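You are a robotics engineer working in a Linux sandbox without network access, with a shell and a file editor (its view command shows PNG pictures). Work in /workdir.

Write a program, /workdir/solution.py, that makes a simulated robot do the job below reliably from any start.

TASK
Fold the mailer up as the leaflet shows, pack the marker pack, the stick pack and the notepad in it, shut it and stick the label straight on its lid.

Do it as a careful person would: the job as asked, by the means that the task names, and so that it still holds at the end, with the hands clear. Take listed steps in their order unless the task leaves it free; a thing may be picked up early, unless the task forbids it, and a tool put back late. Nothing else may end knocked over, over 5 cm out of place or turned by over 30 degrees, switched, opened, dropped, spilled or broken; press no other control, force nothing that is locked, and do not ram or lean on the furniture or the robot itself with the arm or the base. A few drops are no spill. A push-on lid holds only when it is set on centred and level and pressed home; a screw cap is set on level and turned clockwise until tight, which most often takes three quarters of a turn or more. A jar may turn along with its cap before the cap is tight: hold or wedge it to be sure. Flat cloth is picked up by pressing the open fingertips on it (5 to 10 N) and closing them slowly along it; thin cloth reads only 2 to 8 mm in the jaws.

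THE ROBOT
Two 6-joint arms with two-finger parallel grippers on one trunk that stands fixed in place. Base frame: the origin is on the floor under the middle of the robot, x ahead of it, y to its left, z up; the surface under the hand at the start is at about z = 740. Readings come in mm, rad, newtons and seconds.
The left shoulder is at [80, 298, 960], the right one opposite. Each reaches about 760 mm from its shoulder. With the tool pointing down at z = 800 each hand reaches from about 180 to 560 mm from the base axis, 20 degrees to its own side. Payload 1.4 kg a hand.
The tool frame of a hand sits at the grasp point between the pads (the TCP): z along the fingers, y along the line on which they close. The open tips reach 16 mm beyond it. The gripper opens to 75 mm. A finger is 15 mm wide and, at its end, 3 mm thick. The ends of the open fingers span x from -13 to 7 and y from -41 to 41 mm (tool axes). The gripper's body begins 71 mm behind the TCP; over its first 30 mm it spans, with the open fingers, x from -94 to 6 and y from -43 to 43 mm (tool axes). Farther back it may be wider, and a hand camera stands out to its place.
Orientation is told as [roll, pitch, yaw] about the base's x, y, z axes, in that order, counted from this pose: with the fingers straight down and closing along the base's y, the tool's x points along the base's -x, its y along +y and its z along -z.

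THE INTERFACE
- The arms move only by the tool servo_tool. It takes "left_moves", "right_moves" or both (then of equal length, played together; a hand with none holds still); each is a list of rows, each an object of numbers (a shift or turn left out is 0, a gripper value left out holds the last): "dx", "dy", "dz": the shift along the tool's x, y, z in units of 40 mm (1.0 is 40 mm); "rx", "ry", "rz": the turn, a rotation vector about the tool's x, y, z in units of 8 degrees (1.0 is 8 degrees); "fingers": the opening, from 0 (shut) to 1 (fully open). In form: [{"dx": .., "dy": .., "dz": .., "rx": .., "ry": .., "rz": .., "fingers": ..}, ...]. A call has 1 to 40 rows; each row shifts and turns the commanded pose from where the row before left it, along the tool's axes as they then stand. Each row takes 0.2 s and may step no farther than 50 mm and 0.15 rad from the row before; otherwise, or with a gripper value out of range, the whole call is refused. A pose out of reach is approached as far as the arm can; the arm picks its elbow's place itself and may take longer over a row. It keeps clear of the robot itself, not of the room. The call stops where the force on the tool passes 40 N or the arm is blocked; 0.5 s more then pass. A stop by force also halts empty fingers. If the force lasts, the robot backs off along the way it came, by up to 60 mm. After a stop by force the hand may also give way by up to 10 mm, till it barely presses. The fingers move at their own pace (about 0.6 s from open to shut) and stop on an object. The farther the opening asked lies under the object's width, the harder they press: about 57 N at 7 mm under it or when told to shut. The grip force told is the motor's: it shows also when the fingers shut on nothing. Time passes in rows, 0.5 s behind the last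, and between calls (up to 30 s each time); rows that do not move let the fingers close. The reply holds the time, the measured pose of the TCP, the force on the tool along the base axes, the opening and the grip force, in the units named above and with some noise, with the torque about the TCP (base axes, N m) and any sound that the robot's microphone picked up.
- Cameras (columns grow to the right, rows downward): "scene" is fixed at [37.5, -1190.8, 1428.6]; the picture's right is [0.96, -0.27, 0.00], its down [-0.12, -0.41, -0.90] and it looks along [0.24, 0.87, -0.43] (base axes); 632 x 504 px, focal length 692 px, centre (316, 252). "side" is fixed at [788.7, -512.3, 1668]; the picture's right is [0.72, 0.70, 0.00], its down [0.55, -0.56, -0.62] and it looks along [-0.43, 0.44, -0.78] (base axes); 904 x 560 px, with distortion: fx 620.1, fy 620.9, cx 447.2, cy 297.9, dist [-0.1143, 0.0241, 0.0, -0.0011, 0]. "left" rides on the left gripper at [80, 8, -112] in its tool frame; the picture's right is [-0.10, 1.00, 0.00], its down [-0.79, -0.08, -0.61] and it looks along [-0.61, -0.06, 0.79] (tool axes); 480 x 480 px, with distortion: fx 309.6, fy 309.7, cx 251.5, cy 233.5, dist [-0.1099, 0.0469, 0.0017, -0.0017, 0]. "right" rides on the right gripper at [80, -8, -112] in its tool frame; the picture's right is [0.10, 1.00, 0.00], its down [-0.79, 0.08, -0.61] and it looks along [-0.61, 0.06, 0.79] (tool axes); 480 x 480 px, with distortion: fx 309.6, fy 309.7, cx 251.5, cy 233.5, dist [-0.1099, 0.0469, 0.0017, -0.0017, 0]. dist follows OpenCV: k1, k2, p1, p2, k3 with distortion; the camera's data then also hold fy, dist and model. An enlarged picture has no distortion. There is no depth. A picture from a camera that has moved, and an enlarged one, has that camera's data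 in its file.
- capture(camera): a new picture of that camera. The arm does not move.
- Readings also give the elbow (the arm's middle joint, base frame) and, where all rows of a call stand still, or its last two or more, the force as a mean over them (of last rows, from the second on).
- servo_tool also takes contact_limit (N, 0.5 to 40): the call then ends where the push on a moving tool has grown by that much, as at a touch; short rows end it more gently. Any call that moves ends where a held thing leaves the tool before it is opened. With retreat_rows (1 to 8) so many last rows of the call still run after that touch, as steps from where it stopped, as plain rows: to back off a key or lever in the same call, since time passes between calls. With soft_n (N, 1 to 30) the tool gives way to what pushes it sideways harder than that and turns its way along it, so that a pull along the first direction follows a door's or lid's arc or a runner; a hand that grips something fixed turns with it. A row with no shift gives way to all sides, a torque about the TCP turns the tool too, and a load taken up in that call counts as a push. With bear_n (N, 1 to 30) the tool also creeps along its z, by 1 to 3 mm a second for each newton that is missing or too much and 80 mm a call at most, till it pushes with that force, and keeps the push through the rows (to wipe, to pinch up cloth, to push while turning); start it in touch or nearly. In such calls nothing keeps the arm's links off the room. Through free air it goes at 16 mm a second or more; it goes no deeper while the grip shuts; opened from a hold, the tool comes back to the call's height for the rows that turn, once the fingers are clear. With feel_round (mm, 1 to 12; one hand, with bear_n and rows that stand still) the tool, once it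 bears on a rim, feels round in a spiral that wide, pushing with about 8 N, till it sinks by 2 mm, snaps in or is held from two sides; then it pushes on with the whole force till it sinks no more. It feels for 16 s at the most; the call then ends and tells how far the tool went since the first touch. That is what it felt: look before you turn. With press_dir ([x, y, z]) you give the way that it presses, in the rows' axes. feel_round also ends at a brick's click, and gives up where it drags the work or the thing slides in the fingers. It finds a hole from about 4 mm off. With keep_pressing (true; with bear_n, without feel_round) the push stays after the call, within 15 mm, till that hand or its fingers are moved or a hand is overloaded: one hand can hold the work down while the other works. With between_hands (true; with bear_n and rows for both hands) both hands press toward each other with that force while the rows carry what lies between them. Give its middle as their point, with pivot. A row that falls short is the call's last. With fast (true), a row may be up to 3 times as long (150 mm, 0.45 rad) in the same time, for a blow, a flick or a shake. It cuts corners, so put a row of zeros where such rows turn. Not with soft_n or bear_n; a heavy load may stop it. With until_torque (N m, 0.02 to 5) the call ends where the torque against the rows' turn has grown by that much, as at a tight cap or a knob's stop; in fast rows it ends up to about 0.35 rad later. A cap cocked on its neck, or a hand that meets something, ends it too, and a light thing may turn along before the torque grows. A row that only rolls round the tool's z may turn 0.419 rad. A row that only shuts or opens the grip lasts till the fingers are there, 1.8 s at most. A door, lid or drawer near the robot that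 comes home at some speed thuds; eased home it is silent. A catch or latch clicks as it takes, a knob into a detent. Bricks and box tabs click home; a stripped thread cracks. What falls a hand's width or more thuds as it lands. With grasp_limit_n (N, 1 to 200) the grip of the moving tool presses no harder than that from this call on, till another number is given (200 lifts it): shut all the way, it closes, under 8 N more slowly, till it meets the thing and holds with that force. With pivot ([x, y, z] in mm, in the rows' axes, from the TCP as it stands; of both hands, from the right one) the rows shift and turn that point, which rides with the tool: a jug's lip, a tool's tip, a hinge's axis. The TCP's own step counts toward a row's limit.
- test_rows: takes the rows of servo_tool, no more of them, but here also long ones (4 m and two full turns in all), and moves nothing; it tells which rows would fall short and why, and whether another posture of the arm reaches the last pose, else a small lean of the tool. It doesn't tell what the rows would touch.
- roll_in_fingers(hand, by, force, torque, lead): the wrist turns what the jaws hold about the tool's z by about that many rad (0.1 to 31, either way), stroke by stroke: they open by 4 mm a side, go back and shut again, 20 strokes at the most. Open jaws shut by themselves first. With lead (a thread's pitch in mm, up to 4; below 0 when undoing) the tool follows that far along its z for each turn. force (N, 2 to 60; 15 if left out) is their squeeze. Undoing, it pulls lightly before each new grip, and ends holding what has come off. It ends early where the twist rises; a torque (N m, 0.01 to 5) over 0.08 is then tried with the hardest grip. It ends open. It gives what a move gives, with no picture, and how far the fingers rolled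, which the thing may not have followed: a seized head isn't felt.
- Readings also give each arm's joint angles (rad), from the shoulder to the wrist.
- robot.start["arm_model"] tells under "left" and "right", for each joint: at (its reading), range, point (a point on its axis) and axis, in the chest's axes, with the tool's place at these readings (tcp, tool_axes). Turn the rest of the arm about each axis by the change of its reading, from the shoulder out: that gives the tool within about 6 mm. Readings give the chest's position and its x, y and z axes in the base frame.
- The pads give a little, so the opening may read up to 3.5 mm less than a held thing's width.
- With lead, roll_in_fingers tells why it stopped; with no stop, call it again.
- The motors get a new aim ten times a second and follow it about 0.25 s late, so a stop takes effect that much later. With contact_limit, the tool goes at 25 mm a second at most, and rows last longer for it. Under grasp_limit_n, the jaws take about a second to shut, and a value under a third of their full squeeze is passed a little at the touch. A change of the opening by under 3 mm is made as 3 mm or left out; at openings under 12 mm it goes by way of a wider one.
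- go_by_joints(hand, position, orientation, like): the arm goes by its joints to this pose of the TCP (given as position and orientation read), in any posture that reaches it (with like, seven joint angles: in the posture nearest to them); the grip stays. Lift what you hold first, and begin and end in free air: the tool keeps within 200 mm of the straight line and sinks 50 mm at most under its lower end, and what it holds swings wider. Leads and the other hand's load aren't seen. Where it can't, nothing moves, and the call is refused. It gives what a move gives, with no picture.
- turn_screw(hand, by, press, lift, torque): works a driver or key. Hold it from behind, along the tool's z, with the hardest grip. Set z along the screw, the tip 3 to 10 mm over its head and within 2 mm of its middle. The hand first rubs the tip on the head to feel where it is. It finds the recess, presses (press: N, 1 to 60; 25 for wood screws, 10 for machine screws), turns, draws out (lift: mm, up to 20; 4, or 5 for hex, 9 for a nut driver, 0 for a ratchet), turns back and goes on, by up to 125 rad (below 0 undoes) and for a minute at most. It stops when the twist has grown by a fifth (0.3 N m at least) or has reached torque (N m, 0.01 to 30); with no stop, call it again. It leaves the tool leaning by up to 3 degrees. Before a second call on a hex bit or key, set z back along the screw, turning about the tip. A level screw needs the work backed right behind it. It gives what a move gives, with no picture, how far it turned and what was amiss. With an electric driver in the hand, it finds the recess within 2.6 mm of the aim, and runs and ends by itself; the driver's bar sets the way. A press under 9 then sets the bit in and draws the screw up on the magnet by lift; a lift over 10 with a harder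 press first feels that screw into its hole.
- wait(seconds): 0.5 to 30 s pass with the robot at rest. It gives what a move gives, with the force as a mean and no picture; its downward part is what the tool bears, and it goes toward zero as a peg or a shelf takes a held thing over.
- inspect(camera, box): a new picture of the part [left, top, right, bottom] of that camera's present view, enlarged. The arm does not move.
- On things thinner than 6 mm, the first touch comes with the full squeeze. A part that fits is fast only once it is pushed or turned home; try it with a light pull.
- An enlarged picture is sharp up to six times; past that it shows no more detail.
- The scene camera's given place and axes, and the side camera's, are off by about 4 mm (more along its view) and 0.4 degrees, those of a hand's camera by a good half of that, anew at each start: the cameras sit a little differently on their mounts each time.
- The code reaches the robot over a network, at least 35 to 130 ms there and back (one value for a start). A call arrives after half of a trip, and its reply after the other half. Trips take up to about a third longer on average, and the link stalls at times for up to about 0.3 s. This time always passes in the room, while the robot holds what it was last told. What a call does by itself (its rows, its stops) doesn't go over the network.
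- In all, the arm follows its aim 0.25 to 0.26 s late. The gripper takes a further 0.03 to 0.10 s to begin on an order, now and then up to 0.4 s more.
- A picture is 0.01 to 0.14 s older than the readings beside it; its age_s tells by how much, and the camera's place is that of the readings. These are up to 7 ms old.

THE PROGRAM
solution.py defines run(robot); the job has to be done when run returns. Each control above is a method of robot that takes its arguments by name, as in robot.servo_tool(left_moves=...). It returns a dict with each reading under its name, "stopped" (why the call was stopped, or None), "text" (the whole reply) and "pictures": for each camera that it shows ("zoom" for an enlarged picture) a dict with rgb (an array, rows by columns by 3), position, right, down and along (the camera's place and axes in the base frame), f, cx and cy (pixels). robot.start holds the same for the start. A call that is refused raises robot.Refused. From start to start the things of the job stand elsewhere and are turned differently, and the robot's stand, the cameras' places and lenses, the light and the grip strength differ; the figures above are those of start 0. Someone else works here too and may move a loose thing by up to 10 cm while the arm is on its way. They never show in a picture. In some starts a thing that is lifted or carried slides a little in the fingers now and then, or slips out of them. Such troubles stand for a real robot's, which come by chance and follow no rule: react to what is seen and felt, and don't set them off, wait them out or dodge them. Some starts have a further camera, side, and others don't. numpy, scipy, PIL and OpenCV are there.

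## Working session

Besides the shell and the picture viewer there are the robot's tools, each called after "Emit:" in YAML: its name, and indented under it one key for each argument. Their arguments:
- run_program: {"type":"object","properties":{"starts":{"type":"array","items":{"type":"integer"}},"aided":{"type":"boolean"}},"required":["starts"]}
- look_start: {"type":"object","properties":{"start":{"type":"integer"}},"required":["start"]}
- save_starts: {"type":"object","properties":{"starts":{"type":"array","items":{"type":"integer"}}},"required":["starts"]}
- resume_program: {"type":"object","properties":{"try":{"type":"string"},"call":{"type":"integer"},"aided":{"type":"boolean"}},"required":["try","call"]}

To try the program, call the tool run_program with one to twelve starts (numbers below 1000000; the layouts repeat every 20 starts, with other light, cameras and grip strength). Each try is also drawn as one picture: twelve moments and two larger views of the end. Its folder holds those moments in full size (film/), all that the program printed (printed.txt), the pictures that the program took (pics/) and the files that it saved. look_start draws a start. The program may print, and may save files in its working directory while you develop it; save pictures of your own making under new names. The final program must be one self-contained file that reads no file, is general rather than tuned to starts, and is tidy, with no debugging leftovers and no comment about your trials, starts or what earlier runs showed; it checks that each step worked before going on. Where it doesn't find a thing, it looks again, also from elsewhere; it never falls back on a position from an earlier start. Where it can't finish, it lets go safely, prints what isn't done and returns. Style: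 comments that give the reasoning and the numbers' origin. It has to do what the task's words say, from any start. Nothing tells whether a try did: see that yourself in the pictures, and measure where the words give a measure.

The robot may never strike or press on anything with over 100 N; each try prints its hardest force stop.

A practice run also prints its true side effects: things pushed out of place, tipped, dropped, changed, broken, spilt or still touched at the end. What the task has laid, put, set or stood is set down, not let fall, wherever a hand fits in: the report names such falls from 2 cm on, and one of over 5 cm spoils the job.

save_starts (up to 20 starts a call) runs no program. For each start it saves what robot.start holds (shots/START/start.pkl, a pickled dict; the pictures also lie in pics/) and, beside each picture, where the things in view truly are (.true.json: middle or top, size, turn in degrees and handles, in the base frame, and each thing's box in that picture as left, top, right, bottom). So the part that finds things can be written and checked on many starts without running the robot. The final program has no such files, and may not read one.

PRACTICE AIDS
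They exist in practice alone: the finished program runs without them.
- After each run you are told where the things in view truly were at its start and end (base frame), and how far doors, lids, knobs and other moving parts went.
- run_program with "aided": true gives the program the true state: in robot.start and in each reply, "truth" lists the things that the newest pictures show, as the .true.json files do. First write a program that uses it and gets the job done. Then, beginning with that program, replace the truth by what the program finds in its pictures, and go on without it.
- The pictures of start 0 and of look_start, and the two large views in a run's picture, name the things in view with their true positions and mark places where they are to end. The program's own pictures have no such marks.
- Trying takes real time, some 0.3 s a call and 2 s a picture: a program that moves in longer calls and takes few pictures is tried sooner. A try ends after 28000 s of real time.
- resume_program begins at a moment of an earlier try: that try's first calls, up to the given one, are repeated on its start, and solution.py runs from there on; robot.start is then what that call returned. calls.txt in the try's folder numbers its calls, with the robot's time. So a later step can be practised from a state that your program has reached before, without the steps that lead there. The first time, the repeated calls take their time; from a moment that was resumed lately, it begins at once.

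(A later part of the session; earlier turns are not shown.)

```bash
cd /workdir && cat src/f_work.py src/k_main.py src/dev.py
```

```text
# ------------------------------------------------ what the hands do again and again

class Worker:
    def __init__(self, rig, room, eyes):
        self.rig, self.room, self.eyes = rig, room, eyes
        self.holding = room.holding

    @property
    def box(self):
        return self.room.box

    def look(self, expected=None):
        """Measures the mailer's place anew, and those folds that may have changed."""
        self.eyes.track(expected or {})

    def achieve(self, what, done, attempt, tries=4):
        """Repeats an attempt, which is told how many have failed, till it has worked."""
        for failed in range(tries):
            if done():
                return
            attempt(failed)
        if not done():
            raise Unfinished(f'could not {what}')

    def press(self, aims, force):
        """Brings fingertips that stand over the card down on it with this force. The height is
        known to about 5 mm and an arm gives 1 mm for 2.5 N, so that goes in steps."""
        self.rig.move({side: aim.but(-3 * Z) for side, aim in aims.items()}, step=15)
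        for _ in range(2):
            self.rig.move({side: aim.but(push=-force * Z) for side, aim in aims.items()}, step=15)
            aims = {side: aim.but(np.clip((self.rig.arms[side].force[2] - force) / 2.5, -4, 4) * Z)
                    for side, aim in aims.items()}
        self.holding |= {side: aim.but(push=-force * Z) for side, aim in aims.items()}

    def bear(self, side, aim, force, tries=6):
        """Goes on down from an aim, 2 mm at most a step, till the hand bears with this force."""
        arm = self.rig.arms[side]
        for share in np.minimum(1, -aim.push[2] / force + np.arange(1, tries + 1) / 3):
            aim = aim.but(np.clip((arm.force[2] + aim.push[2]) / 4, -2, 2) * Z, push=-share * force * Z)
            self.rig.go(side, aim, step=6)
        return aim

    def reach(self, side, aim, **options):
        """Takes a hand to where its work begins, and the other one, if idle, out of the way."""
        if self.room.clearance(side, [aim], touching=0) < -12 and self.rig.arms[side].reaches([aim]):
            raise Unfinished(f'the {side} hand has no room')
        if not self.room.travel(side, aim, apart=120, **options):
            raise Unfinished(f'the {side} hand was held up')

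    def fingertip(self, side, tracks, work=(), push=-20 * Z, leans=(20, 38)):
        """Aims for the shut fingers along one of these lists of points, the earlier the better, leaning
        away from the aims `work` of the other hand; and the room that they have."""
        other = self.rig.arms[OTHER[side]].sweep(work)

        def aims(index, lean, way, camera):
            return [Aim(point, turn(vec(sin(way), -cos(way), 0), lean) @ turn(Z, camera) @ DOWN) for point in tracks[index]]

        @functools.cache
        def room(choice):
            return self.room.clearance(side, [aim.but(push=push) for aim in aims(*choice)], [self.box], other)

        def worth(choice):      # 25 mm are room enough; an upright hand presses more steadily
            return min(room(choice), 25) - abs(choice[1]) / 10 - 6 * choice[0]

        ways = [(0, 0), *itertools.product(leans, range(0, 360, 45))]
        choice = max(((index, *way, camera) for index in range(len(tracks)) for way in ways for camera in range(-90, 91, 45)), key=worth)
        for _ in range(2):
            index, lean, way, camera = choice
            choice = max(((index, lean + a, way + b, camera + c) for a in (0, -6, 6) for b in (0, -16, 16) for c in (0, -16, 16)), key=worth)
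        return aims(*choice), room(choice)

    def hold(self, side, spots, work, force=24, brace=0 * Z):
        """Presses the flat card on the table, where the hand has room to push sideways by `brace` too."""
        (aim,), _ = self.fingertip(side, [[self.box.at(*spot, CARD)] for spot in spots], work, brace - force * Z)
        self.reach(side, aim.but(25 * Z))
        self.press({side: aim}, force)

    def let_go(self, *sides):
        aims = {side: self.holding.pop(side).but(push=0 * Z) for side in sides}
        if aims:
            self.rig.move({side: [aim.but(4 * Z), aim.but(30 * Z)] for side, aim in aims.items()}, step=20)

    def pinch(self, side, aim, gap, force=30, by=45):
        """Takes a standing panel between the jaws and tells if it is there: card reads 2 to 3 mm."""
        self.reach(side, aim.but(-by * aim.rot[:, 2], gap=gap))
        self.rig.go(side, aim.but(gap=gap), step=20)
        self.rig.go(side, aim, grasp_limit_n=force)
        self.rig.wait(1)
        self.holding[side] = aim
        return self.rig.arms[side].gap > 1

    def withdraw(self, side, gap=30, by=45):
        """Takes the push off and opens the jaws, so that they take nothing along, and draws them out."""
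        aim = self.rig.arms[side].aim.but(push=0 * Z)
        self.holding.pop(side, None)
        self.rig.go(side, aim, aim.but(gap=gap), grasp_limit_n=200)
        self.rig.go(side, aim.but(-by * aim.rot[:, 2], gap=gap), step=20)

    def stand_clear(self):
        """Lets go of everything, and takes both hands out to their sides."""
        for side in list(self.holding):
            self.withdraw(side, max(26, self.rig.arms[side].aim.gap))
        for side in [*OTHER, 'left']:       # the right one may have stood in the left one's way
            if np.linalg.norm(self.rig.arms[side].here().at - self.room.park(side).at) > 30:
                self.room.travel(side, self.room.park(side), apart=0)


# ------------------------------------------------------------ sliding the mailer


def footprint(box):
    """Points around each panel, as seen from above."""
    return np.vstack([hull + share * (np.roll(hull, 1, 0) - hull) for hull in box.hulls() for share in (0, 0.25, 0.5, 0.75)])


def pose_of(box):
    return vec(box.x, box.y, box.yaw)


class Mover(Worker):
    best_place = vec(385, 15, -90)      # the middle of where both arms reach all the work

    def free_map(self, packs=True):
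        """How far each cell is from clutter, the robot's column and the things."""
        things = [thing for name, thing in self.room.things.items() if packs or name not in PACKS]
        column = np.linalg.norm(MAP[..., :2], axis=-1) - 90
        return np.min([self.room.clutter, column] + [thing.flat_gap(MAP) for thing in things], axis=0)

    def tracks(self, poses):
        """Where the mailer's footprint lies at each of these poses."""
        x, y, _ = self.box.local(footprint(self.box)).T
        c, s = cos(poses[:, 2:]), sin(poses[:, 2:])
        return np.stack([poses[:, :1] + c * x - s * y, poses[:, 1:2] + s * x + c * y], -1)

    def place_for(self, paths, packs=True):
        """The place nearest to the best one where the mailer lies free, its base on the table, and
        the hands have room for paths(box). No fingertip finds a footing where the table ends just
        before the front wall's edge."""
        room, free = self.room, self.free_map(packs)
        poses = self.best_place + np.array(list(itertools.product(range(-25, 46, 10), range(-75, 186, 15), range(-21, 15, 7))))
        cost = np.linalg.norm((poses - self.best_place) * (2, 1, 5), axis=1) + 8 * np.maximum(35 - on_map(free, self.tracks(poses)).min(1), 0)
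        cost += 20 * np.maximum(room.edge + 80 + 100 * abs(cos(poses[:, 2])) - poses[:, 0], 0)
        if self.box.folds['front'] < 30:
            cost += 100 * (abs(poses[:, 0] - 129 - room.edge - 5) < 20)
        things, boxes = room.things, [Mailer(*pose, self.box.folds) for pose in poses[np.argsort(cost)[:150]]]
        room.things = {name: thing for name, thing in things.items() if packs or name not in PACKS}
        best = next((box for box in boxes if self.has_room(paths, box, 12)), boxes[0])
        room.things = things
        return best

    def has_room(self, paths, box, margin):
        return all(self.room.clearance(side, aims, floor=margin) >= margin for side, aims in paths(box).items())

    def route(self, goal, packs=True):
        """Poses from the mailer's present one to the goal: by way of one of many chance places for
        turning, either way round, whichever keeps clear and on the table and is short."""
        chance, free, start = np.random.default_rng(0), self.free_map(packs), pose_of(self.box)
        shares, found = np.linspace(0, 1, 13)[:, None], []
        for spread in [0] + [70] * 400:
            end = vec(goal.x, goal.y, start[2] + wrap(goal.yaw - start[2]))
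            end[2] -= 360 * np.sign(end[2] - start[2]) * (spread > 0 and chance.random() < 0.25)
            first, second = (start + share * (end - start) + chance.normal(0, spread, 3) * (1, 1, 0.2) for share in (1 / 3, 2 / 3))
            poses = np.vstack([a + shares[1:] * (b - a) for a, b in ((start, first), (first, second), (second, end))])
            tracks = self.tracks(np.vstack([start, poses]))
            middle = tracks.mean(1)
            crowding = np.maximum(25 - on_map(free, tracks).min(1), 0) + np.maximum(0, [self.room.edge + 110 - middle[:, 0], middle[:, 0] - 540]).sum(0)
            found.append((np.linalg.norm(np.diff(tracks, axis=0), axis=2).mean(1).sum() + 10 * crowding.max() + 2 * crowding.sum(), poses))
        return min(found, key=lambda own: own[0])[1]

    def grip_for(self, poses, force=10):
        """Paths for a fingertip of each hand, on card that lies flat on the table all the way and
        well apart, so that they steer the mailer's turn."""
        box, room = self.box, self.room
        grid = np.array(list(itertools.product(range(-220, 221, 22), range(-110, 300, 22))), float)
        flat = [PANELS[name][3] for name, (rot, shift) in box.frames().items() if rot[2, 2] > 0.998 and box.local(shift)[2] < 8]
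        around = [grid + step for step in vec((18, 18), (18, -18), (-18, 18), (-18, -18))]
        spots = grid[np.all([np.any([outline_distance(own, outline) == 0 for outline in flat], 0) for own in around], 0)]
        tracks = np.array([[Mailer(*pose).at(*spot, CARD) for pose in poses] for spot in spots])
        tracks = tracks[tracks[..., 0].min(1) > room.edge + 25]
        apart = (tracks[:, None, :, 1] - tracks[None, :, :, 1]).min(2)
        ease = lambda y: -np.maximum(np.linalg.norm(tracks[..., :2] - (60, y), axis=2).max(1) - 400, 0) - abs(tracks[..., 0] - 380).max(1) / 4
        worth = np.minimum(apart, 240) + ease(300)[:, None] + ease(-300)[None]
        boxes = [Mailer(*pose, box.folds) for pose in poses]
        for rank in np.argsort(-worth, axis=None)[:240:4]:
            for pitch, lean, swing in ((12, 0, 0), (0, 0, 60), (0, 18, 0), (25, 22, 0)):
                paths = {side: [Aim(at, turn(X, lean * SIGN[side]) @ turn(Y, -pitch) @ turn(Z, swing * SIGN[side]) @ DOWN, box=own,
                                    push=-force * Z + 0.3 * force * way / max(np.linalg.norm(way), 1))
                                for at, way, own in zip(tracks[index], np.diff(tracks[index], axis=0, prepend=tracks[index, :1]), boxes)]
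                         for side, index in zip(('left', 'right'), np.unravel_index(rank, worth.shape))}
                if all(room.clearance(side, [path[i]], other=self.rig.arms[OTHER[side]].sweep([paths[OTHER[side]][i]])) > 8
                       for i in (0, -1, len(poses) // 2) for side, path in paths.items()):
                    return paths
        return None

    def stroke(self, paths):
        """Slides the mailer under the fingertips. The soft wrists trail, so at the end they are sent
        on by what they read to be short."""
        rig, firsts = self.rig, {side: path[0].but(push=0 * Z) for side, path in paths.items()}
        for side, aim in firsts.items():
            if not self.room.travel(side, aim.but(25 * Z)):
                raise Unfinished(f'the {side} hand was held up')
        self.press(firsts, -paths['left'][0].push[2])
        ends = {side: rig.arms[side].here().at + path[-1].at - path[0].at for side, path in paths.items()}
        going = rig.move({side: [aim.but(self.holding[side].at - path[0].at) for aim in path[1:]] for side, path in paths.items()}, step=20)
        for _ in range(2 * going):
            rig.move({side: rig.arms[side].aim.but(np.clip(end - rig.arms[side].here().at, -15, 15) * (1, 1, 0))
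                      for side, end in ends.items()}, step=10)
        self.holding |= {side: rig.arms[side].here().but(gap=0) for side in paths}
        self.let_go(*paths)

    def lies_at(self, goal):
        return np.hypot(goal.x - self.box.x, goal.y - self.box.y) < 10 and abs(wrap(goal.yaw - self.box.yaw)) < 3

    def slide_to(self, goal):
        """The fingertips slip as well, so the mailer follows them only part of the way."""
        share, weights = 0.75, vec(1, 1, 3)     # a degree counts as 3 mm
        for _ in range(12):
            if self.lies_at(goal):
                return
            start = pose_of(self.box)
            changes = np.vstack([0 * start, self.route(goal) - start])
            length = np.linalg.norm(np.diff(changes, axis=0) * weights, axis=1).cumsum()
            for most in (150, 90, 50):
                part = changes[np.linspace(0, min(np.searchsorted(length, most) + 1, len(length)), 7).round().astype(int)]
                paths = self.grip_for(start + part / share)
                if paths:
                    self.stroke(paths)
                    break
            else:
                return
            self.room.box = self.box.moved(dict(zip(POSE, part[-1])))
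            self.look()
            meant, gone = part[-1] * weights, (pose_of(self.box) - start) * weights
            gone[2] = wrap(gone[2] / 3) * 3
            share = np.clip(share * (1 + gone @ meant / (meant @ meant)) / 2, 0.5, 1)

    def make_room(self, paths):
        """Slides the mailer to a better place if the hands lack reach or room for paths(box)."""
        if not self.has_room(paths, self.box, 2):
            self.slide_to(self.place_for(paths))


# -------------------------------------------------------------- the whole job

def job(*team):
    """The steps in the leaflet's order. Each of them can be taken up again from where it broke off."""
    folder, packer, closer, shutter, labeller = (kind(*team) for kind in (Folder, Packer, Closer, Shutter, Labeller))
    step = functools.partial
    return {
        'find the things': team[2].survey,
        'lay the blank out': packer.lay_out,
        'raise the front wall': folder.front_wall,
        **{f'turn the {side} front ear in': step(folder.front_ear, sign) for sign, side in HAND.items()},
        **{f'turn the {side} back ear in': step(folder.back_ear, sign) for sign, side in HAND.items()},
        **{f'lift the {side} side flap': step(folder.side_flap, sign) for sign, side in HAND.items()},
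        'raise the back wall and roll the side walls in': folder.walls,
        **{f'pack the {name}': step(packer.pack, name) for name in PACKS},
        **{f'fold the {side} wing': step(closer.wing, sign) for sign, side in HAND.items()},
        'shut the lid': lambda: shutter.tuck_in(labeller.needs(shutter.best_place)),
        'stick the label on': labeller.stick}


def see_through(step, worker, tries=3):
    """Where a step breaks off, the hands let go, the mailer is measured anew, and the step is taken up again."""
    for failed in range(tries):
        try:
            if failed and worker.box:
                worker.look({name: angle for name, angle in worker.box.folds.items() if angle % 90})
            step()
            return True
        except (Unfinished, worker.rig.robot.Refused) as why:
            print('Broke off:', why)
            worker.stand_clear()
    return False


def run(robot):
    rig = Rig(robot)
    room = Room(rig)
    team = rig, room, Eyes(rig, room)
    worker, steps = Worker(*team), job(*team)
    left = list(itertools.dropwhile(lambda name: see_through(steps[name], worker), steps))
    worker.stand_clear()
    print('Not done: ' + '; '.join(left) if left else 'The mailer is folded, packed, shut and labelled.')
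import pickle, os, sys, time, io, traceback
np.set_printoptions(precision=1, suppress=True, linewidth=200)
LOG = open('log.txt', 'w') if not globals().get('OFFLINE') else sys.stdout
def log(*a): print(*a, file=LOG); LOG.flush()
def I(v): return '(' + ','.join(str(int(round(x))) for x in v) + ')'
TRUE = {'front wall': 'front', 'back wall': 'back', 'lid': 'lid', 'tuck flap': 'flap'}
for w, m in (('left', '-'), ('right', '+')):
    TRUE.update({f'{w} front ear': 'front ear' + m, f'{w} back ear': 'back ear' + m, f'{w} outer wall': 'outer' + m,
                 f'{w} wall top': 'top' + m, f'{w} inner wall': 'inner' + m, f'{w} lid wing': 'wing' + m})
class Spy:
    """wraps the robot: counts calls, follows the truth"""
    def __init__(s, robot):
        s.robot = robot; s.n = 0; s.start = robot.start; s.box = Mailer(0, 0, 0); s.Refused = robot.Refused; s.tilt = 0; s.things = {}
        s.note(robot.start)
    def note(s, r):
        for t in r.get('truth') or []:
            n = t['name']; s.things[n] = t
            if n == 'mailer': s.box.x, s.box.y, s.box.yaw, s.tilt = *t['centre'][:2], t['yaw'], t['tilt']
            elif 'now' in t: s.box.folds[TRUE.get(n[7:], n[7:])] = t['now']
    def state(s, b=None):
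        b = b or s.box
        return f"[{b.x:.0f},{b.y:.0f},{b.yaw:.0f}{' t%d' % s.tilt if s.tilt and b is s.box else ''}] " + ' '.join(f"{k.replace(' ear', 'E')}={v:.0f}" for k, v in b.folds.items() if abs(v) > 1 and (abs(v - 90) > 4 or k in ('lid', 'flap', 'wing+', 'wing-') or b.folds['inner+'] + b.folds['inner-'] < 120))
    def __getattr__(s, name):
        if name.startswith('__'): raise AttributeError(name)
        def call(**kw):
            r = getattr(s.robot, name)(**kw); s.n += 1; s.note(r); return r
        return call
class DevRig(Rig):
    verbose = False; prev = {}
    def changes(s):
        b = s.robot.box; now = {'at': (round(b.x), round(b.y), round(b.yaw), s.robot.tilt), **{k: round(v) for k, v in b.folds.items()}}
        t = s.robot.things.get('label')
        if t: now['L'] = I((*t['centre'], t['yaw'], t['tilt'], *t['foot_top_z']))
        out = ' '.join(f"{k.replace(' ear', 'E')}={v}".replace(', ', ',') for k, v in now.items() if s.prev.get(k, 0) != v); s.prev = now
        return out
    def move(s, paths, *a_, **kw):
        last = {side: ([path] if isinstance(path, Aim) else path)[-1] for side, path in paths.items()}
        miss = max(s.arms[side].joints_for(a)[1] for side, a in last.items())
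        ok = super().move(paths, *a_, **kw); b = s.room.box or s.robot.box; r = s.reply
        if s.verbose or not ok or miss > 1 or 'leant' in r['text']:
            g = arms_gap(*[a.sweep() for a in s.arms.values()]); here = {side: s.arms[side].here(a.finger).at for side, a in last.items()}
            txt = ' '.join(f"{side[0]}{I(b.local(here[side]))} e{I((here[side] - a.at) @ b.axes)} F{I(s.arms[side].force @ b.axes)} o{s.arms[side].gap:.0f}" for side, a in last.items())
            log(f"  {'.' if ok and miss <= 1 and 'leant' not in r['text'] and g > -8 else ''}#{s.robot.n} {sys._getframe(1).f_code.co_name if sys._getframe(1).f_code.co_name != 'go' else sys._getframe(2).f_code.co_name}", txt, f'HANDS{g:.0f}' if g < 0 else '', f'IK{miss:.0f}' if miss > 1 else '', s.words()[:90], '>', s.changes())
        return ok
    def take(s, r):
        if r.get('stopped'): log(f'  #{s.robot.n} STOP:', str(r['stopped'])[:100])
        for l in r['text'].split('\n'):
            if 'out of reach' in l: log(f'  #{s.robot.n} SHORT', l.replace('out of reach, approached as far as the arm can', '')[:130], '<'.join(f.name for f in traceback.extract_stack()[-7:-2][::-1] if f.name not in ('move', 'go')), {k[0]: I(np.degrees(a.chain.solve(*a.chain.pose(vec(*r[k + '_joint angles'])[MOVING]), vec(*r[k + '_joint angles'])[MOVING])[0])) for k, a in s.arms.items()})
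        return super().take(r)
    def touch(s, side, aim, **kw):
        v, s.verbose = s.verbose, False; out = super().touch(side, aim, **kw); s.verbose = v
        log(f'  .#{s.robot.n} touch', side, None if out is None else round(out.at[2] - TABLE, 1))
        return out
    def words(s): return ' | '.join(l[:110] for l in s.reply['text'].split('\n') if not l.startswith(('left_', 'right_', 'chest', 'clock', 'left joints', 'right joints', 'stops so far', 'stopped')))
REC = []
class DevEyes(Eyes):
    tag = ''
    def take(s, name, *a, **k):
        v = super().take(name, *a, **k); spy = s.rig.robot
        v.name, v.tag, v.n, v.truth, v.things, v.tilt = name, s.tag, spy.n, spy.box.but({}), dict(spy.things), spy.tilt; REC.append(v)
        return v
    def locate(s, boxes, loose, views):
        spy = s.rig.robot; t = spy.box.but({}); t0 = time.process_time()
        b, share = locate(boxes, loose, views)
        LOOKS.append(dict(tag=s.tag, n=spy.n, box=boxes[0], boxes=boxes, expected={k: boxes[0].folds[k] for k in loose}, views=views, truth=t, tilt=spy.tilt, got=b))
        e = t.local(b.at(0, 0)); bad = [k for k in PANELS if abs(b.folds[k] - t.folds[k]) > 4 and k not in loose]
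        log(f" #{spy.n} look{len(views)} [{t.x:.0f},{t.y:.0f},{t.yaw:.0f}{' t%d' % spy.tilt if spy.tilt else ''}] e{I(e[:2])}{wrap(b.yaw - t.yaw):+.1f} sh{share:.2f} " + ' '.join(f"{k.replace(' ear', 'E')}={t.folds[k]:.0f}{b.folds[k] - t.folds[k]:+.0f}" for k in [*loose, *bad]))
        return b, share
    def track(s, *a):
        try: super().track(*a)
        finally: slim()
    def see_in_tray(s, view, name, lift):
        t = s.rig.robot.things.get(name); b = s.rig.robot.box; view.tag = 'tray ' + name; view.box = s.room.box; f = super().see_in_tray(view, name, lift)
        log(f" #{s.rig.robot.n} {name} in tray", t and f"true {I(b.local(vec(*t['centre'])))} turn {wrap(2 * (t['yaw'] - b.yaw)) / 2:.0f} tilt {t['tilt']}", 'seen', f and f"{I(s.room.box.local(f.at(0, 0))[:2])} {f.yaw - s.room.box.yaw:.0f}")
        return f
    def seek_pack(s, name, *a, **k):
        f = super().seek_pack(name, *a, **k); t = s.rig.robot.things.get(name)
        if not f: log(f' #{s.rig.robot.n} {name} NOT FOUND')
        elif t: log(f" #{s.rig.robot.n} {name} seen {I((f.x, f.y, f.yaw))} err {I((f.x - t['centre'][0], f.y - t['centre'][1], wrap(2 * (f.yaw - t['yaw'])) / 2))} z{t['centre'][2] - 740:.0f} t{t['tilt']}")
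        return f
LOOKS = []
def slim():
    for v in REC:
        if isinstance(v.rgb, np.ndarray):
            vars(v).pop('layers', None); v.maps = {}; v.rgb, v.hidden = Png(v.rgb), Png(v.hidden)
def finish(rig, room, eyes):
    Worker(rig, room, eyes).stand_clear()
    for n in eyes.fixed: eyes.take(n, room.box.at(0, 0, 60), 170)
    spy = rig.robot; t = spy.things['label']; log('LABEL', I(spy.box.local(vec(*t['centre']))), 'turn', wrap(t['yaw'] - spy.box.yaw), 'tilt', t['tilt'], t['foot_top_z'], spy.state())
STEPS = 'survey lay front fe- fe+ be- be+ sf- sf+ walls marker stick notepad w- w+ shut label end'.split()
def after(name, last=None): return STEPS[STEPS.index(name) + 1:last and STEPS.index(last) + 1]
def drive(robot, steps, source=None):
    t0 = time.time(); spy = Spy(robot)
    if source:
        rig, room, eyes, old = fetch(source, robot); rig.robot = spy; vars(spy).update(n=old.n, box=old.box, things=old.things); spy.note(robot.start)
        if not hasattr(room, 'tabs'): room.tabs = {s: 2 * (room.box.folds[named('top', s)] > 70) for s in HAND}
    else:
        rig = DevRig(spy); room = rig.room = Room(rig); eyes = DevEyes(rig, room)
    rig.verbose = True; globals()['print'] = lambda *a, _p=__builtins__['print'] if isinstance(__builtins__, dict) else __builtins__.print, **k: _p(*a, **k) if k else log('!!', *a)
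    fns = dict(zip(STEPS, [*job(rig, room, eyes).values(), lambda: finish(rig, room, eyes)])); worker = Worker(rig, room, eyes)
    try:
        for name in steps:
            eyes.tag = name if isinstance(name, str) else 'x'
            if not see_through(fns[name] if isinstance(name, str) else lambda: name(rig, room, eyes), worker): log('UNFINISHED', name); break
            log(f'== {eyes.tag} done, call {spy.n}, {time.time() - t0:.0f}s real, cpu {time.process_time():.0f}, clock {rig.reply["clock"]:.0f}')
            slim(); store('cp_' + eyes.tag, (rig, room, eyes, spy), robot)
    except Exception:
        log('CRASH', traceback.format_exc()[-900:])
    finally:
        store('looks', LOOKS, robot); store('rec', [v for v in REC if v.tag != 'survey' and not any(v in l['views'] for l in LOOKS)], robot)
View.__getstate__ = lambda s: {**{k: v for k, v in vars(s).items() if k not in ('layers', 'card_map')}, 'maps': {}}
class Png:
    def __init__(s, a): s.data = cv2.imencode('.png', a)[1].tobytes()
    def __reduce__(s): return Decode, (s.data,)
class Saver(pickle.Pickler):
    def persistent_id(s, o):
        if isinstance(o, type) and globals().get(o.__name__) is o: return o.__name__
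        if o is s.robot or o is getattr(s.robot, 'Refused', s): return '@robot' if o is s.robot else '@refused'
    def reducer_override(s, o):
        if isinstance(o, np.ndarray) and o.dtype == np.uint8 and o.size > 1e5: return Decode, (Png(o).data,)
        return NotImplemented
class Decode:
    def __new__(cls, data): return cv2.imdecode(np.frombuffer(data, np.uint8), -1)
class Loader(pickle.Unpickler):
    def persistent_load(s, n): return s.robot if n == '@robot' else getattr(s.robot, 'Refused', None) if n == '@refused' else globals()[n]
def store(name, obj, robot):
    with open(name + '.pkl', 'wb') as f: p = Saver(f); p.robot = robot; p.dump(obj)
def fetch(path, robot=NotImplemented):
    u = Loader(open('/workdir/runs/' + path + '.pkl', 'rb')); u.robot = robot; return u.load()
```

```bash
cd /workdir && cat src/b_motion.py src/c_room.py
```

```text
class Aim:
    """A place for one hand: the tool has the axes `rot`, its fingers are `gap` mm apart, and the
    end of one finger (`finger` = -1 or 1 along the tool's y; 0 is midway between the two) is at
    `at`. The hand pushes with the force `push`, at a point that lies `lever` from that end.
    `box` is the mailer as it will then stand, where the hand has changed it on the way."""

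    def __init__(self, at, rot, gap=0.0, finger=0, push=(0, 0, 0), lever=(0, 0, 0), box=None):
        self.at, self.rot, self.gap, self.finger, self.box = np.array(at, float), rot, gap, finger, box
        self.push, self.lever = np.array(push, float), np.array(lever, float)

    def but(self, by=(0, 0, 0), **changes):
        new = Aim(**(vars(self) | changes))
        new.at = new.at + by
        return new

    @property
    def tcp(self):
        return self.at - self.rot @ vec(0, self.finger * max(self.gap, 0) / 2, 16)

    def seen_from(self, finger):
        return self.but(self.rot[:, 1] * (finger - self.finger) * max(self.gap, 0) / 2, finger=finger)

    def toward(self, goal, share):
        own = self.seen_from(goal.finger)
        mix = lambda a, b: a + share * (b - a)
        rot = own.rot @ turn(share * turn_vector(own.rot.T @ goal.rot))
        return Aim(mix(own.at, goal.at), rot, mix(own.gap, goal.gap), goal.finger, mix(own.push, goal.push),
                   mix(own.lever, goal.lever))


class Arm:
    """One arm: what it was last told, what it reads, and how its readings are off."""

    def __init__(self, start, side):
        self.side, self.chain = side, Chain(start, side)
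        self.error, self.true = np.zeros(12), self.chain
        self.load = np.zeros((0, 4))        # spheres of what the jaws carry, in the tool's frame
        self.read(start)
        self.rest()

    def read(self, reply):
        get = lambda name: reply[f'{self.side}_{name}']
        self.reading = vec(*get('position')), Rotation.from_euler('xyz', get('orientation')).as_matrix() @ DOWN
        self.q = self.chain.solve(*self.reading, vec(*get('joint angles'))[MOVING])[0]
        self.force, self.gap = vec(*get('force')), get('opening')

    def rest(self, gap=None):
        """At the start, and after a stop, the command lies where the tool is."""
        self.told, self.aim = self.reading, self.aim_at(self.q, self.gap if gap is None else gap)
        self.wanted, self.drag, self.unsure = self.q, np.zeros(6), False

    def fall_short(self):
        """Where the robot ends a call short of its aims, the command is left at a pose that can only
        be guessed from the readings."""
        self.wanted, self.aim, self.unsure = self.q, self.aim_at(self.q, self.aim.gap).but(push=self.aim.push, lever=self.aim.lever), True
        self.told = self.command(self.aim)

    def correct(self):
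        """Takes up the errors found so far."""
        self.true = self.chain.off_by(self.error)
        self.aim = self.aim_at(self.wanted, self.aim.gap).but(push=self.aim.push, lever=self.aim.lever)

    def aim_at(self, q, gap):
        position, rot = self.true.pose(q)
        return Aim(position + 16 * rot[:, 2], rot, gap)

    def here(self, finger=0):
        return self.aim_at(self.q, self.gap).seen_from(finger)

    def joints_for(self, aim, near=None):
        """Joint angles for an aim and their miss: near the given ones if that reaches it, else
        from a half-bent arm that points at the aim."""
        found = [] if near is None else [self.true.solve(aim.tcp, aim.rot, near)]
        if not found or found[0][1] > 1:
            way = aim.at - self.true.points[0]
            q = np.r_[np.arctan2(way[1], way[0]) * self.true.axes[0, 2], np.radians([35, 100, 45, 90, 0])]
            found.append(self.true.solve(aim.tcp, aim.rot, q))
        return min(found, key=lambda result: round(result[1] / 3))

    def bulks(self, aims):
        """For each aim what the arm fills, as (true spheres, spheres as read and as told); None
        where the aim is out of reach."""
        q, (low, high) = None, self.chain.limits.T
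        for aim in aims:
            q, miss = self.joints_for(aim, q)
            asked = q + self.true.give(q, aim.at + aim.lever, aim.push)
            within = miss < 1 and (asked > low + 0.04).all() and (asked < high - 0.04).all() and not self.chain.folded_up(q)
            yield self.bulk(q, aim.gap, *[asked][:int(aim.push.any())]) if within else None

    def bulk(self, q, gap, *asked):
        return (self.true.spheres(q, gap, self.load),
                np.vstack([self.chain.spheres(own, gap, self.load[:0]) for own in (q, *asked)]))

    def sweep(self, aims=()):
        """All that the arm fills at these aims, or else where it now is."""
        bulks = [bulk for bulk in self.bulks(aims) if bulk] or [self.bulk(self.q, self.gap)]
        return tuple(np.vstack(part) for part in zip(*bulks))

    def reaches(self, aims):
        return all(self.bulks(aims))

    def between(self, start, goal):
        """Aims up to a goal, at most 30 mm apart. The tool turns as it does when the joints turn
        evenly, so it never passes the end of the wrist's range."""
        q0, q1 = self.joints_for(start)[0], self.joints_for(goal)[0]
        count = int(max(np.abs(q1 - q0).max() / 0.13, np.linalg.norm(goal.tcp - start.tcp) / 30)) + 1
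        aims = []
        for share in np.arange(1, count) / count:
            rot = self.true.pose(q0 + share * (q1 - q0))[1]
            aims.append(Aim(start.tcp + share * (goal.tcp - start.tcp) + 16 * rot[:, 2], rot,
                            start.gap + share * (goal.gap - start.gap)))
        return aims + [goal]

    def command(self, aim):
        """The pose to ask for. It lies beyond the aim by what the soft joints give under the push
        and by what friction holds each one back in the way that it is turning."""
        q, _ = self.joints_for(aim, self.wanted)
        self.drag, self.wanted = np.clip(self.drag + 2 * (q - self.wanted), -FRICTION, FRICTION), q
        asked = q + self.drag + self.true.give(q, aim.at + aim.lever, aim.push)
        return self.chain.pose(np.clip(asked, *self.chain.limits.T))


def _rows_needed(a, b, step, degrees):
    return max(1, int(np.ceil(max(np.linalg.norm(b[0] - a[0]) / step,
                                  np.degrees(np.linalg.norm(turn_vector(a[1].T @ b[1]))) / degrees) - 1e-6)))


class Rig:
    """The robot, moved by aims in the true base frame."""

    def __init__(self, robot):
        self.robot = robot
        self.arms = {side: Arm(robot.start, side) for side in OTHER}
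        self.reply, self.clicks = robot.start, 0

    def take(self, reply):
        self.reply = reply
        self.clicks += reply['text'].count('click')
        for arm in self.arms.values():
            arm.read(reply)
        return reply

    def move(self, paths, step=40, degrees=7.5, carrying=False, **options):
        """Leads each hand through its list of aims; lists for both hands are played together.
        step and degrees are the most that an aim advances in a row of 0.2 s."""
        paths = {side: [path] if isinstance(path, Aim) else list(path) for side, path in paths.items()}
        arms = {side: self.arms[side] for side in paths}
        rows, heading_for = {side: [] for side in paths}, []
        for index in range(max(map(len, paths.values()))):
            goals = {side: path[min(index, len(path) - 1)] for side, path in paths.items()}
            count = max(_rows_needed((arms[side].aim.tcp, arms[side].aim.rot), (goal.tcp, goal.rot), step, degrees)
                        for side, goal in goals.items())
            for share in np.arange(1, count + 1) / count:
                ends = {}
                for side, arm in arms.items():
                    aim = arm.aim.toward(goals[side], share)
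                    ends[side] = arm.command(aim), aim.gap
                # A change of push moves the command as well: keep that within a row's limits.
                parts = max(_rows_needed(arms[side].told, pose, max(min(45, 1.3 * step), 10), 8.2)
                            for side, (pose, _) in ends.items())
                for side, (pose, gap) in ends.items():
                    rows[side] += self._rows(arms[side].told, pose, parts, gap)
                    arms[side].told = pose
                heading_for += [index] * parts
            for side, arm in arms.items():
                arm.aim = goals[side]
        for first in range(0, len(next(iter(rows.values()))), 40):
            self.take(self.robot.servo_tool(**{f'{side}_moves': own[first:first + 40]
                                               for side, own in rows.items()}, **options))
            stop = self.reply['stopped']
            if stop:
                row = re.search(r'row (\d+)', self.reply['text'])
                self.after_stop(paths)
                if carrying or 'left the tool' not in stop or not row:
                    return False
                # Card that glides out of the jaws is no mishap.
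                index = heading_for[first + int(row[1]) - 1]
                return self.move({side: path[min(index, len(path) - 1):] for side, path in paths.items()},
                                 step, degrees, **options)
            if 'out of reach' in self.reply['text']:
                self.wait(0.5)
                for arm in arms.values():
                    arm.fall_short()
                return False
        return True

    def after_stop(self, moved):
        """A stop sets the commands of both hands to where they are: an idle one bears down again."""
        idle = {side: arm.aim for side, arm in self.arms.items() if side not in moved and arm.aim.push.any()}
        for arm in self.arms.values():
            arm.rest(arm.aim.gap)
        if idle:
            self.move(idle, step=15)

    def pin(self, side):
        """Gives a hand in free air an absolute command, the pose that it is at."""
        arm = self.arms[side]
        (position, rot), joints = arm.reading, self.reply[f'{side}_joint angles']
        try:
            self.take(self.robot.go_by_joints(hand=side, position=position.tolist(), like=list(joints),
                                              orientation=Rotation.from_matrix(rot @ DOWN).as_euler('xyz').tolist()))
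        except self.robot.Refused:
            return
        arm.rest(arm.aim.gap)
        arm.told = position, rot

    @staticmethod
    def _rows(start, end, count, gap):
        spin = turn_vector(start[1].T @ end[1]) / count
        rows = []
        for i in range(count):
            shift = (start[1] @ turn(spin * i)).T @ (end[0] - start[0]) / count
            values = [*shift / 40, *np.degrees(spin) / 8, np.clip(gap / 75, 0, 1)]
            rows.append(dict(zip(('dx', 'dy', 'dz', 'rx', 'ry', 'rz', 'fingers'), map(float, values))))
        return rows

    def go(self, side, *aims, **options):
        return self.move({side: aims}, **options)

    def wait(self, seconds):
        if self.take(self.robot.wait(seconds=seconds))['stopped']:
            self.after_stop(())

    def touch(self, side, aim, depth=14, force=6):
        """Lowers the fingers in 2 mm steps from the aim till they bear on something. Returns the
        aim at that height, or None. The force reading holds up to 5 N of joint friction."""
        arm = self.arms[side]
        for down in range(0, depth + 1, 2):
            self.go(side, aim.but(-down * Z), step=15)
            if arm.force[2] > force:
                return aim.but(at=vec(*aim.at[:2], arm.here(aim.finger).at[2] + 0.08 * arm.force[2]))
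        return None


# ------------------------------------------------------- finding room to move

CHEST = (130, 370, 870, 930)      # the plate that carries the arms: front, half width, bottom, top; the robot keeps 30 mm off it
CELL = 5.0                        # mm a cell of the map of the table
MAP = np.stack(np.meshgrid(np.arange(0, 1000, CELL), np.arange(-800, 800, CELL), TABLE, indexing='ij'), -1)[:, :, 0]


def tool_axes(closing, pointing):
    z = unit(pointing)
    y = unit(closing - z * (closing @ z))
    return np.column_stack([np.cross(y, z), y, z])


def leaning(toward, degrees):
    """A direction that points down and leans by so many degrees toward a level one."""
    return sin(degrees) * toward - cos(degrees) * Z


def on_map(values, points):
    cells = np.rint((points[..., :2] - MAP[0, 0, :2]) / CELL).astype(int)
    return values[np.clip(cells[..., 0], 0, len(values) - 1), np.clip(cells[..., 1], 0, values.shape[1] - 1)]


class Room:
    """What stands on the table, and ways for an arm between it."""

    def __init__(self, rig):
        self.rig = rig
        self.box = None
        self.things = {}        # name -> Block
        self.clutter = np.full(MAP.shape[:2], 1000.0)     # how far each cell is from anything else
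        self.holding = {}       # side -> the aim at which that hand holds the mailer
        self.tabs = {-1: 0, 1: 0}       # how many have clicked home on each side

    def gap(self, spheres, boxes):
        """The least distance of an arm from the table, the things and the mailer in each of these
        states. Clutter counts as 300 mm high."""
        gaps, low = [(spheres[:, 2] - spheres[:, 3]).min() - TABLE], spheres[spheres[:, 2] < TABLE + 330]
        if len(low):
            gaps += [min(panel_gaps(low, box).values()) for box in boxes if box]
            gaps += [thing.gap(low) for thing in self.things.values()]
            gaps.append((on_map(self.clutter, low) - low[:, 3]).min() + 10)
        return min(gaps)

    def gaps(self, side, aims, boxes, other, touching):
        """The arm's least gap at each of these aims, the last mm of the fingers aside; -inf out of reach."""
        for aim, bulk in zip(aims, self.rig.arms[side].bulks(aims)):
            if bulk is None:
                yield -np.inf
                continue
            spheres, (x, y, z, r) = bulk[0], np.vstack(bulk).T
            chest = np.linalg.norm(np.maximum(0, [x - CHEST[0], abs(y) - CHEST[1], CHEST[2] - z, z - CHEST[3]]), axis=0) - r
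            if touching:
                spheres = spheres[(spheres[:, :3] - aim.at) @ aim.rot[:, 2] < -touching]
            yield min(3 * (chest.min() - 30), self.gap(spheres, [aim.box] if aim.box and touching else boxes),
                      np.inf if other is None else arms_gap(bulk, other))

    def clearance(self, side, aims, boxes=(), other=None, touching=45, floor=-np.inf):
        """The least of those gaps. The count ends early once it is under the floor."""
        least = np.inf
        for gap in self.gaps(side, aims, boxes, other, touching):
            least = min(least, gap)
            if least <= floor:
                break
        return least

    def best(self, side, plans, boxes=(), other=None, enough=np.inf, **options):
        """Of several lists of aims for one job, the first with enough room or else the one with the most."""
        best = plans[0], -np.inf
        for plan in plans:
            room = self.clearance(side, plan, boxes, other, floor=best[1], **options)
            if room > best[1]:
                best = plan, room
            if room >= enough:
                break
        return best

    def park(self, side, gap=None):
        """A place out to the hand's own side, above all that stands on the table."""
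        return Aim((290, 330 if side == 'left' else -330, TABLE + 190), DOWN, self.rig.arms[side].aim.gap if gap is None else gap)

    def make_way(self, side, aims, margin):
        """Parks the other hand, unless it holds the mailer, if it is near these aims."""
        other = OTHER[side]
        if (other not in self.holding and np.linalg.norm(self.rig.arms[other].aim.at - self.park(other).at) > 10
                and arms_gap(self.rig.arms[side].sweep(aims), self.rig.arms[other].sweep()) < margin):
            self.travel(other, self.park(other), apart=0)

    def way(self, side, goal, margin):
        """Aims through free air to a goal: straight, over the top or by way of the hand's own side,
        whichever comes first with that margin; else the best of these and some chance detours."""
        arm, chance = self.rig.arms[side], np.random.default_rng(0)
        start, park = arm.aim.but(push=0 * Z), self.park(side, goal.gap)
        up = lambda aim, height: aim.but(max(0, TABLE + height - aim.at[2]) * Z)
        front = lambda aim: aim.but(-60 * X + 30 * Z)
        near = lambda aim: aim.but(chance.normal(0, 45, 3) - chance.uniform(0, 90) * aim.rot[:, 2])
        ways = [[], [up(start, 90), up(goal, 90)], [up(start, 150), up(goal, 150)], [front(start), front(goal)],
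                [park], [up(start, 130), park, up(goal, 130)], [front(start), park, front(goal)],
                [up(start, 270), up(goal, 270)], [park, up(goal, 270)], [up(start, 270), park]]
        ways += [[near(start), *[near(park)] * (i % 2), near(goal)] for i in range(40)]
        others, best = self.rig.arms[OTHER[side]].sweep(), (np.inf, None)
        ends = [(aim.at, max(gap, -60) - 2) for aim in (start, goal) for gap in self.gaps(side, [aim], [self.box], others, 0)]
        for way in ways:
            if best[1] is None or arm.reaches(way):
                path, lack = [aim for a, b in zip([start] + way, way + [goal]) for aim in arm.between(a, b)], 0
                for aim, gap in zip(path, self.gaps(side, path, [self.box], others, 0)):
                    # Where an end is tight, the margin is due only as the hand gets away from there.
                    due = min(margin, *[own + max(0, np.linalg.norm(aim.at - at) - 30) / 4 for at, own in ends])
                    lack += np.clip(due - gap, 0, 100) ** 2
                    if lack >= best[0]:
                        break
                else:
                    best = lack, path
                if lack == 0:
                    break
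        return best[1]

    def travel(self, side, goal, margin=14, apart=20, **options):
        """Takes a hand to a goal; if it is held up, once more with a wider margin. The other hand
        makes way if it is not this far apart."""
        arm = self.rig.arms[side]
        arm.correct()
        for more in (0, 20):
            if apart:
                self.make_way(side, arm.between(arm.aim, goal), apart + 2 * more)
            if arm.unsure or np.linalg.norm(arm.told[0] - arm.reading[0]) > 25:
                self.rig.pin(side)
            if self.rig.move({side: self.way(side, goal, margin + more)}, **options):
                return True
        return False
```

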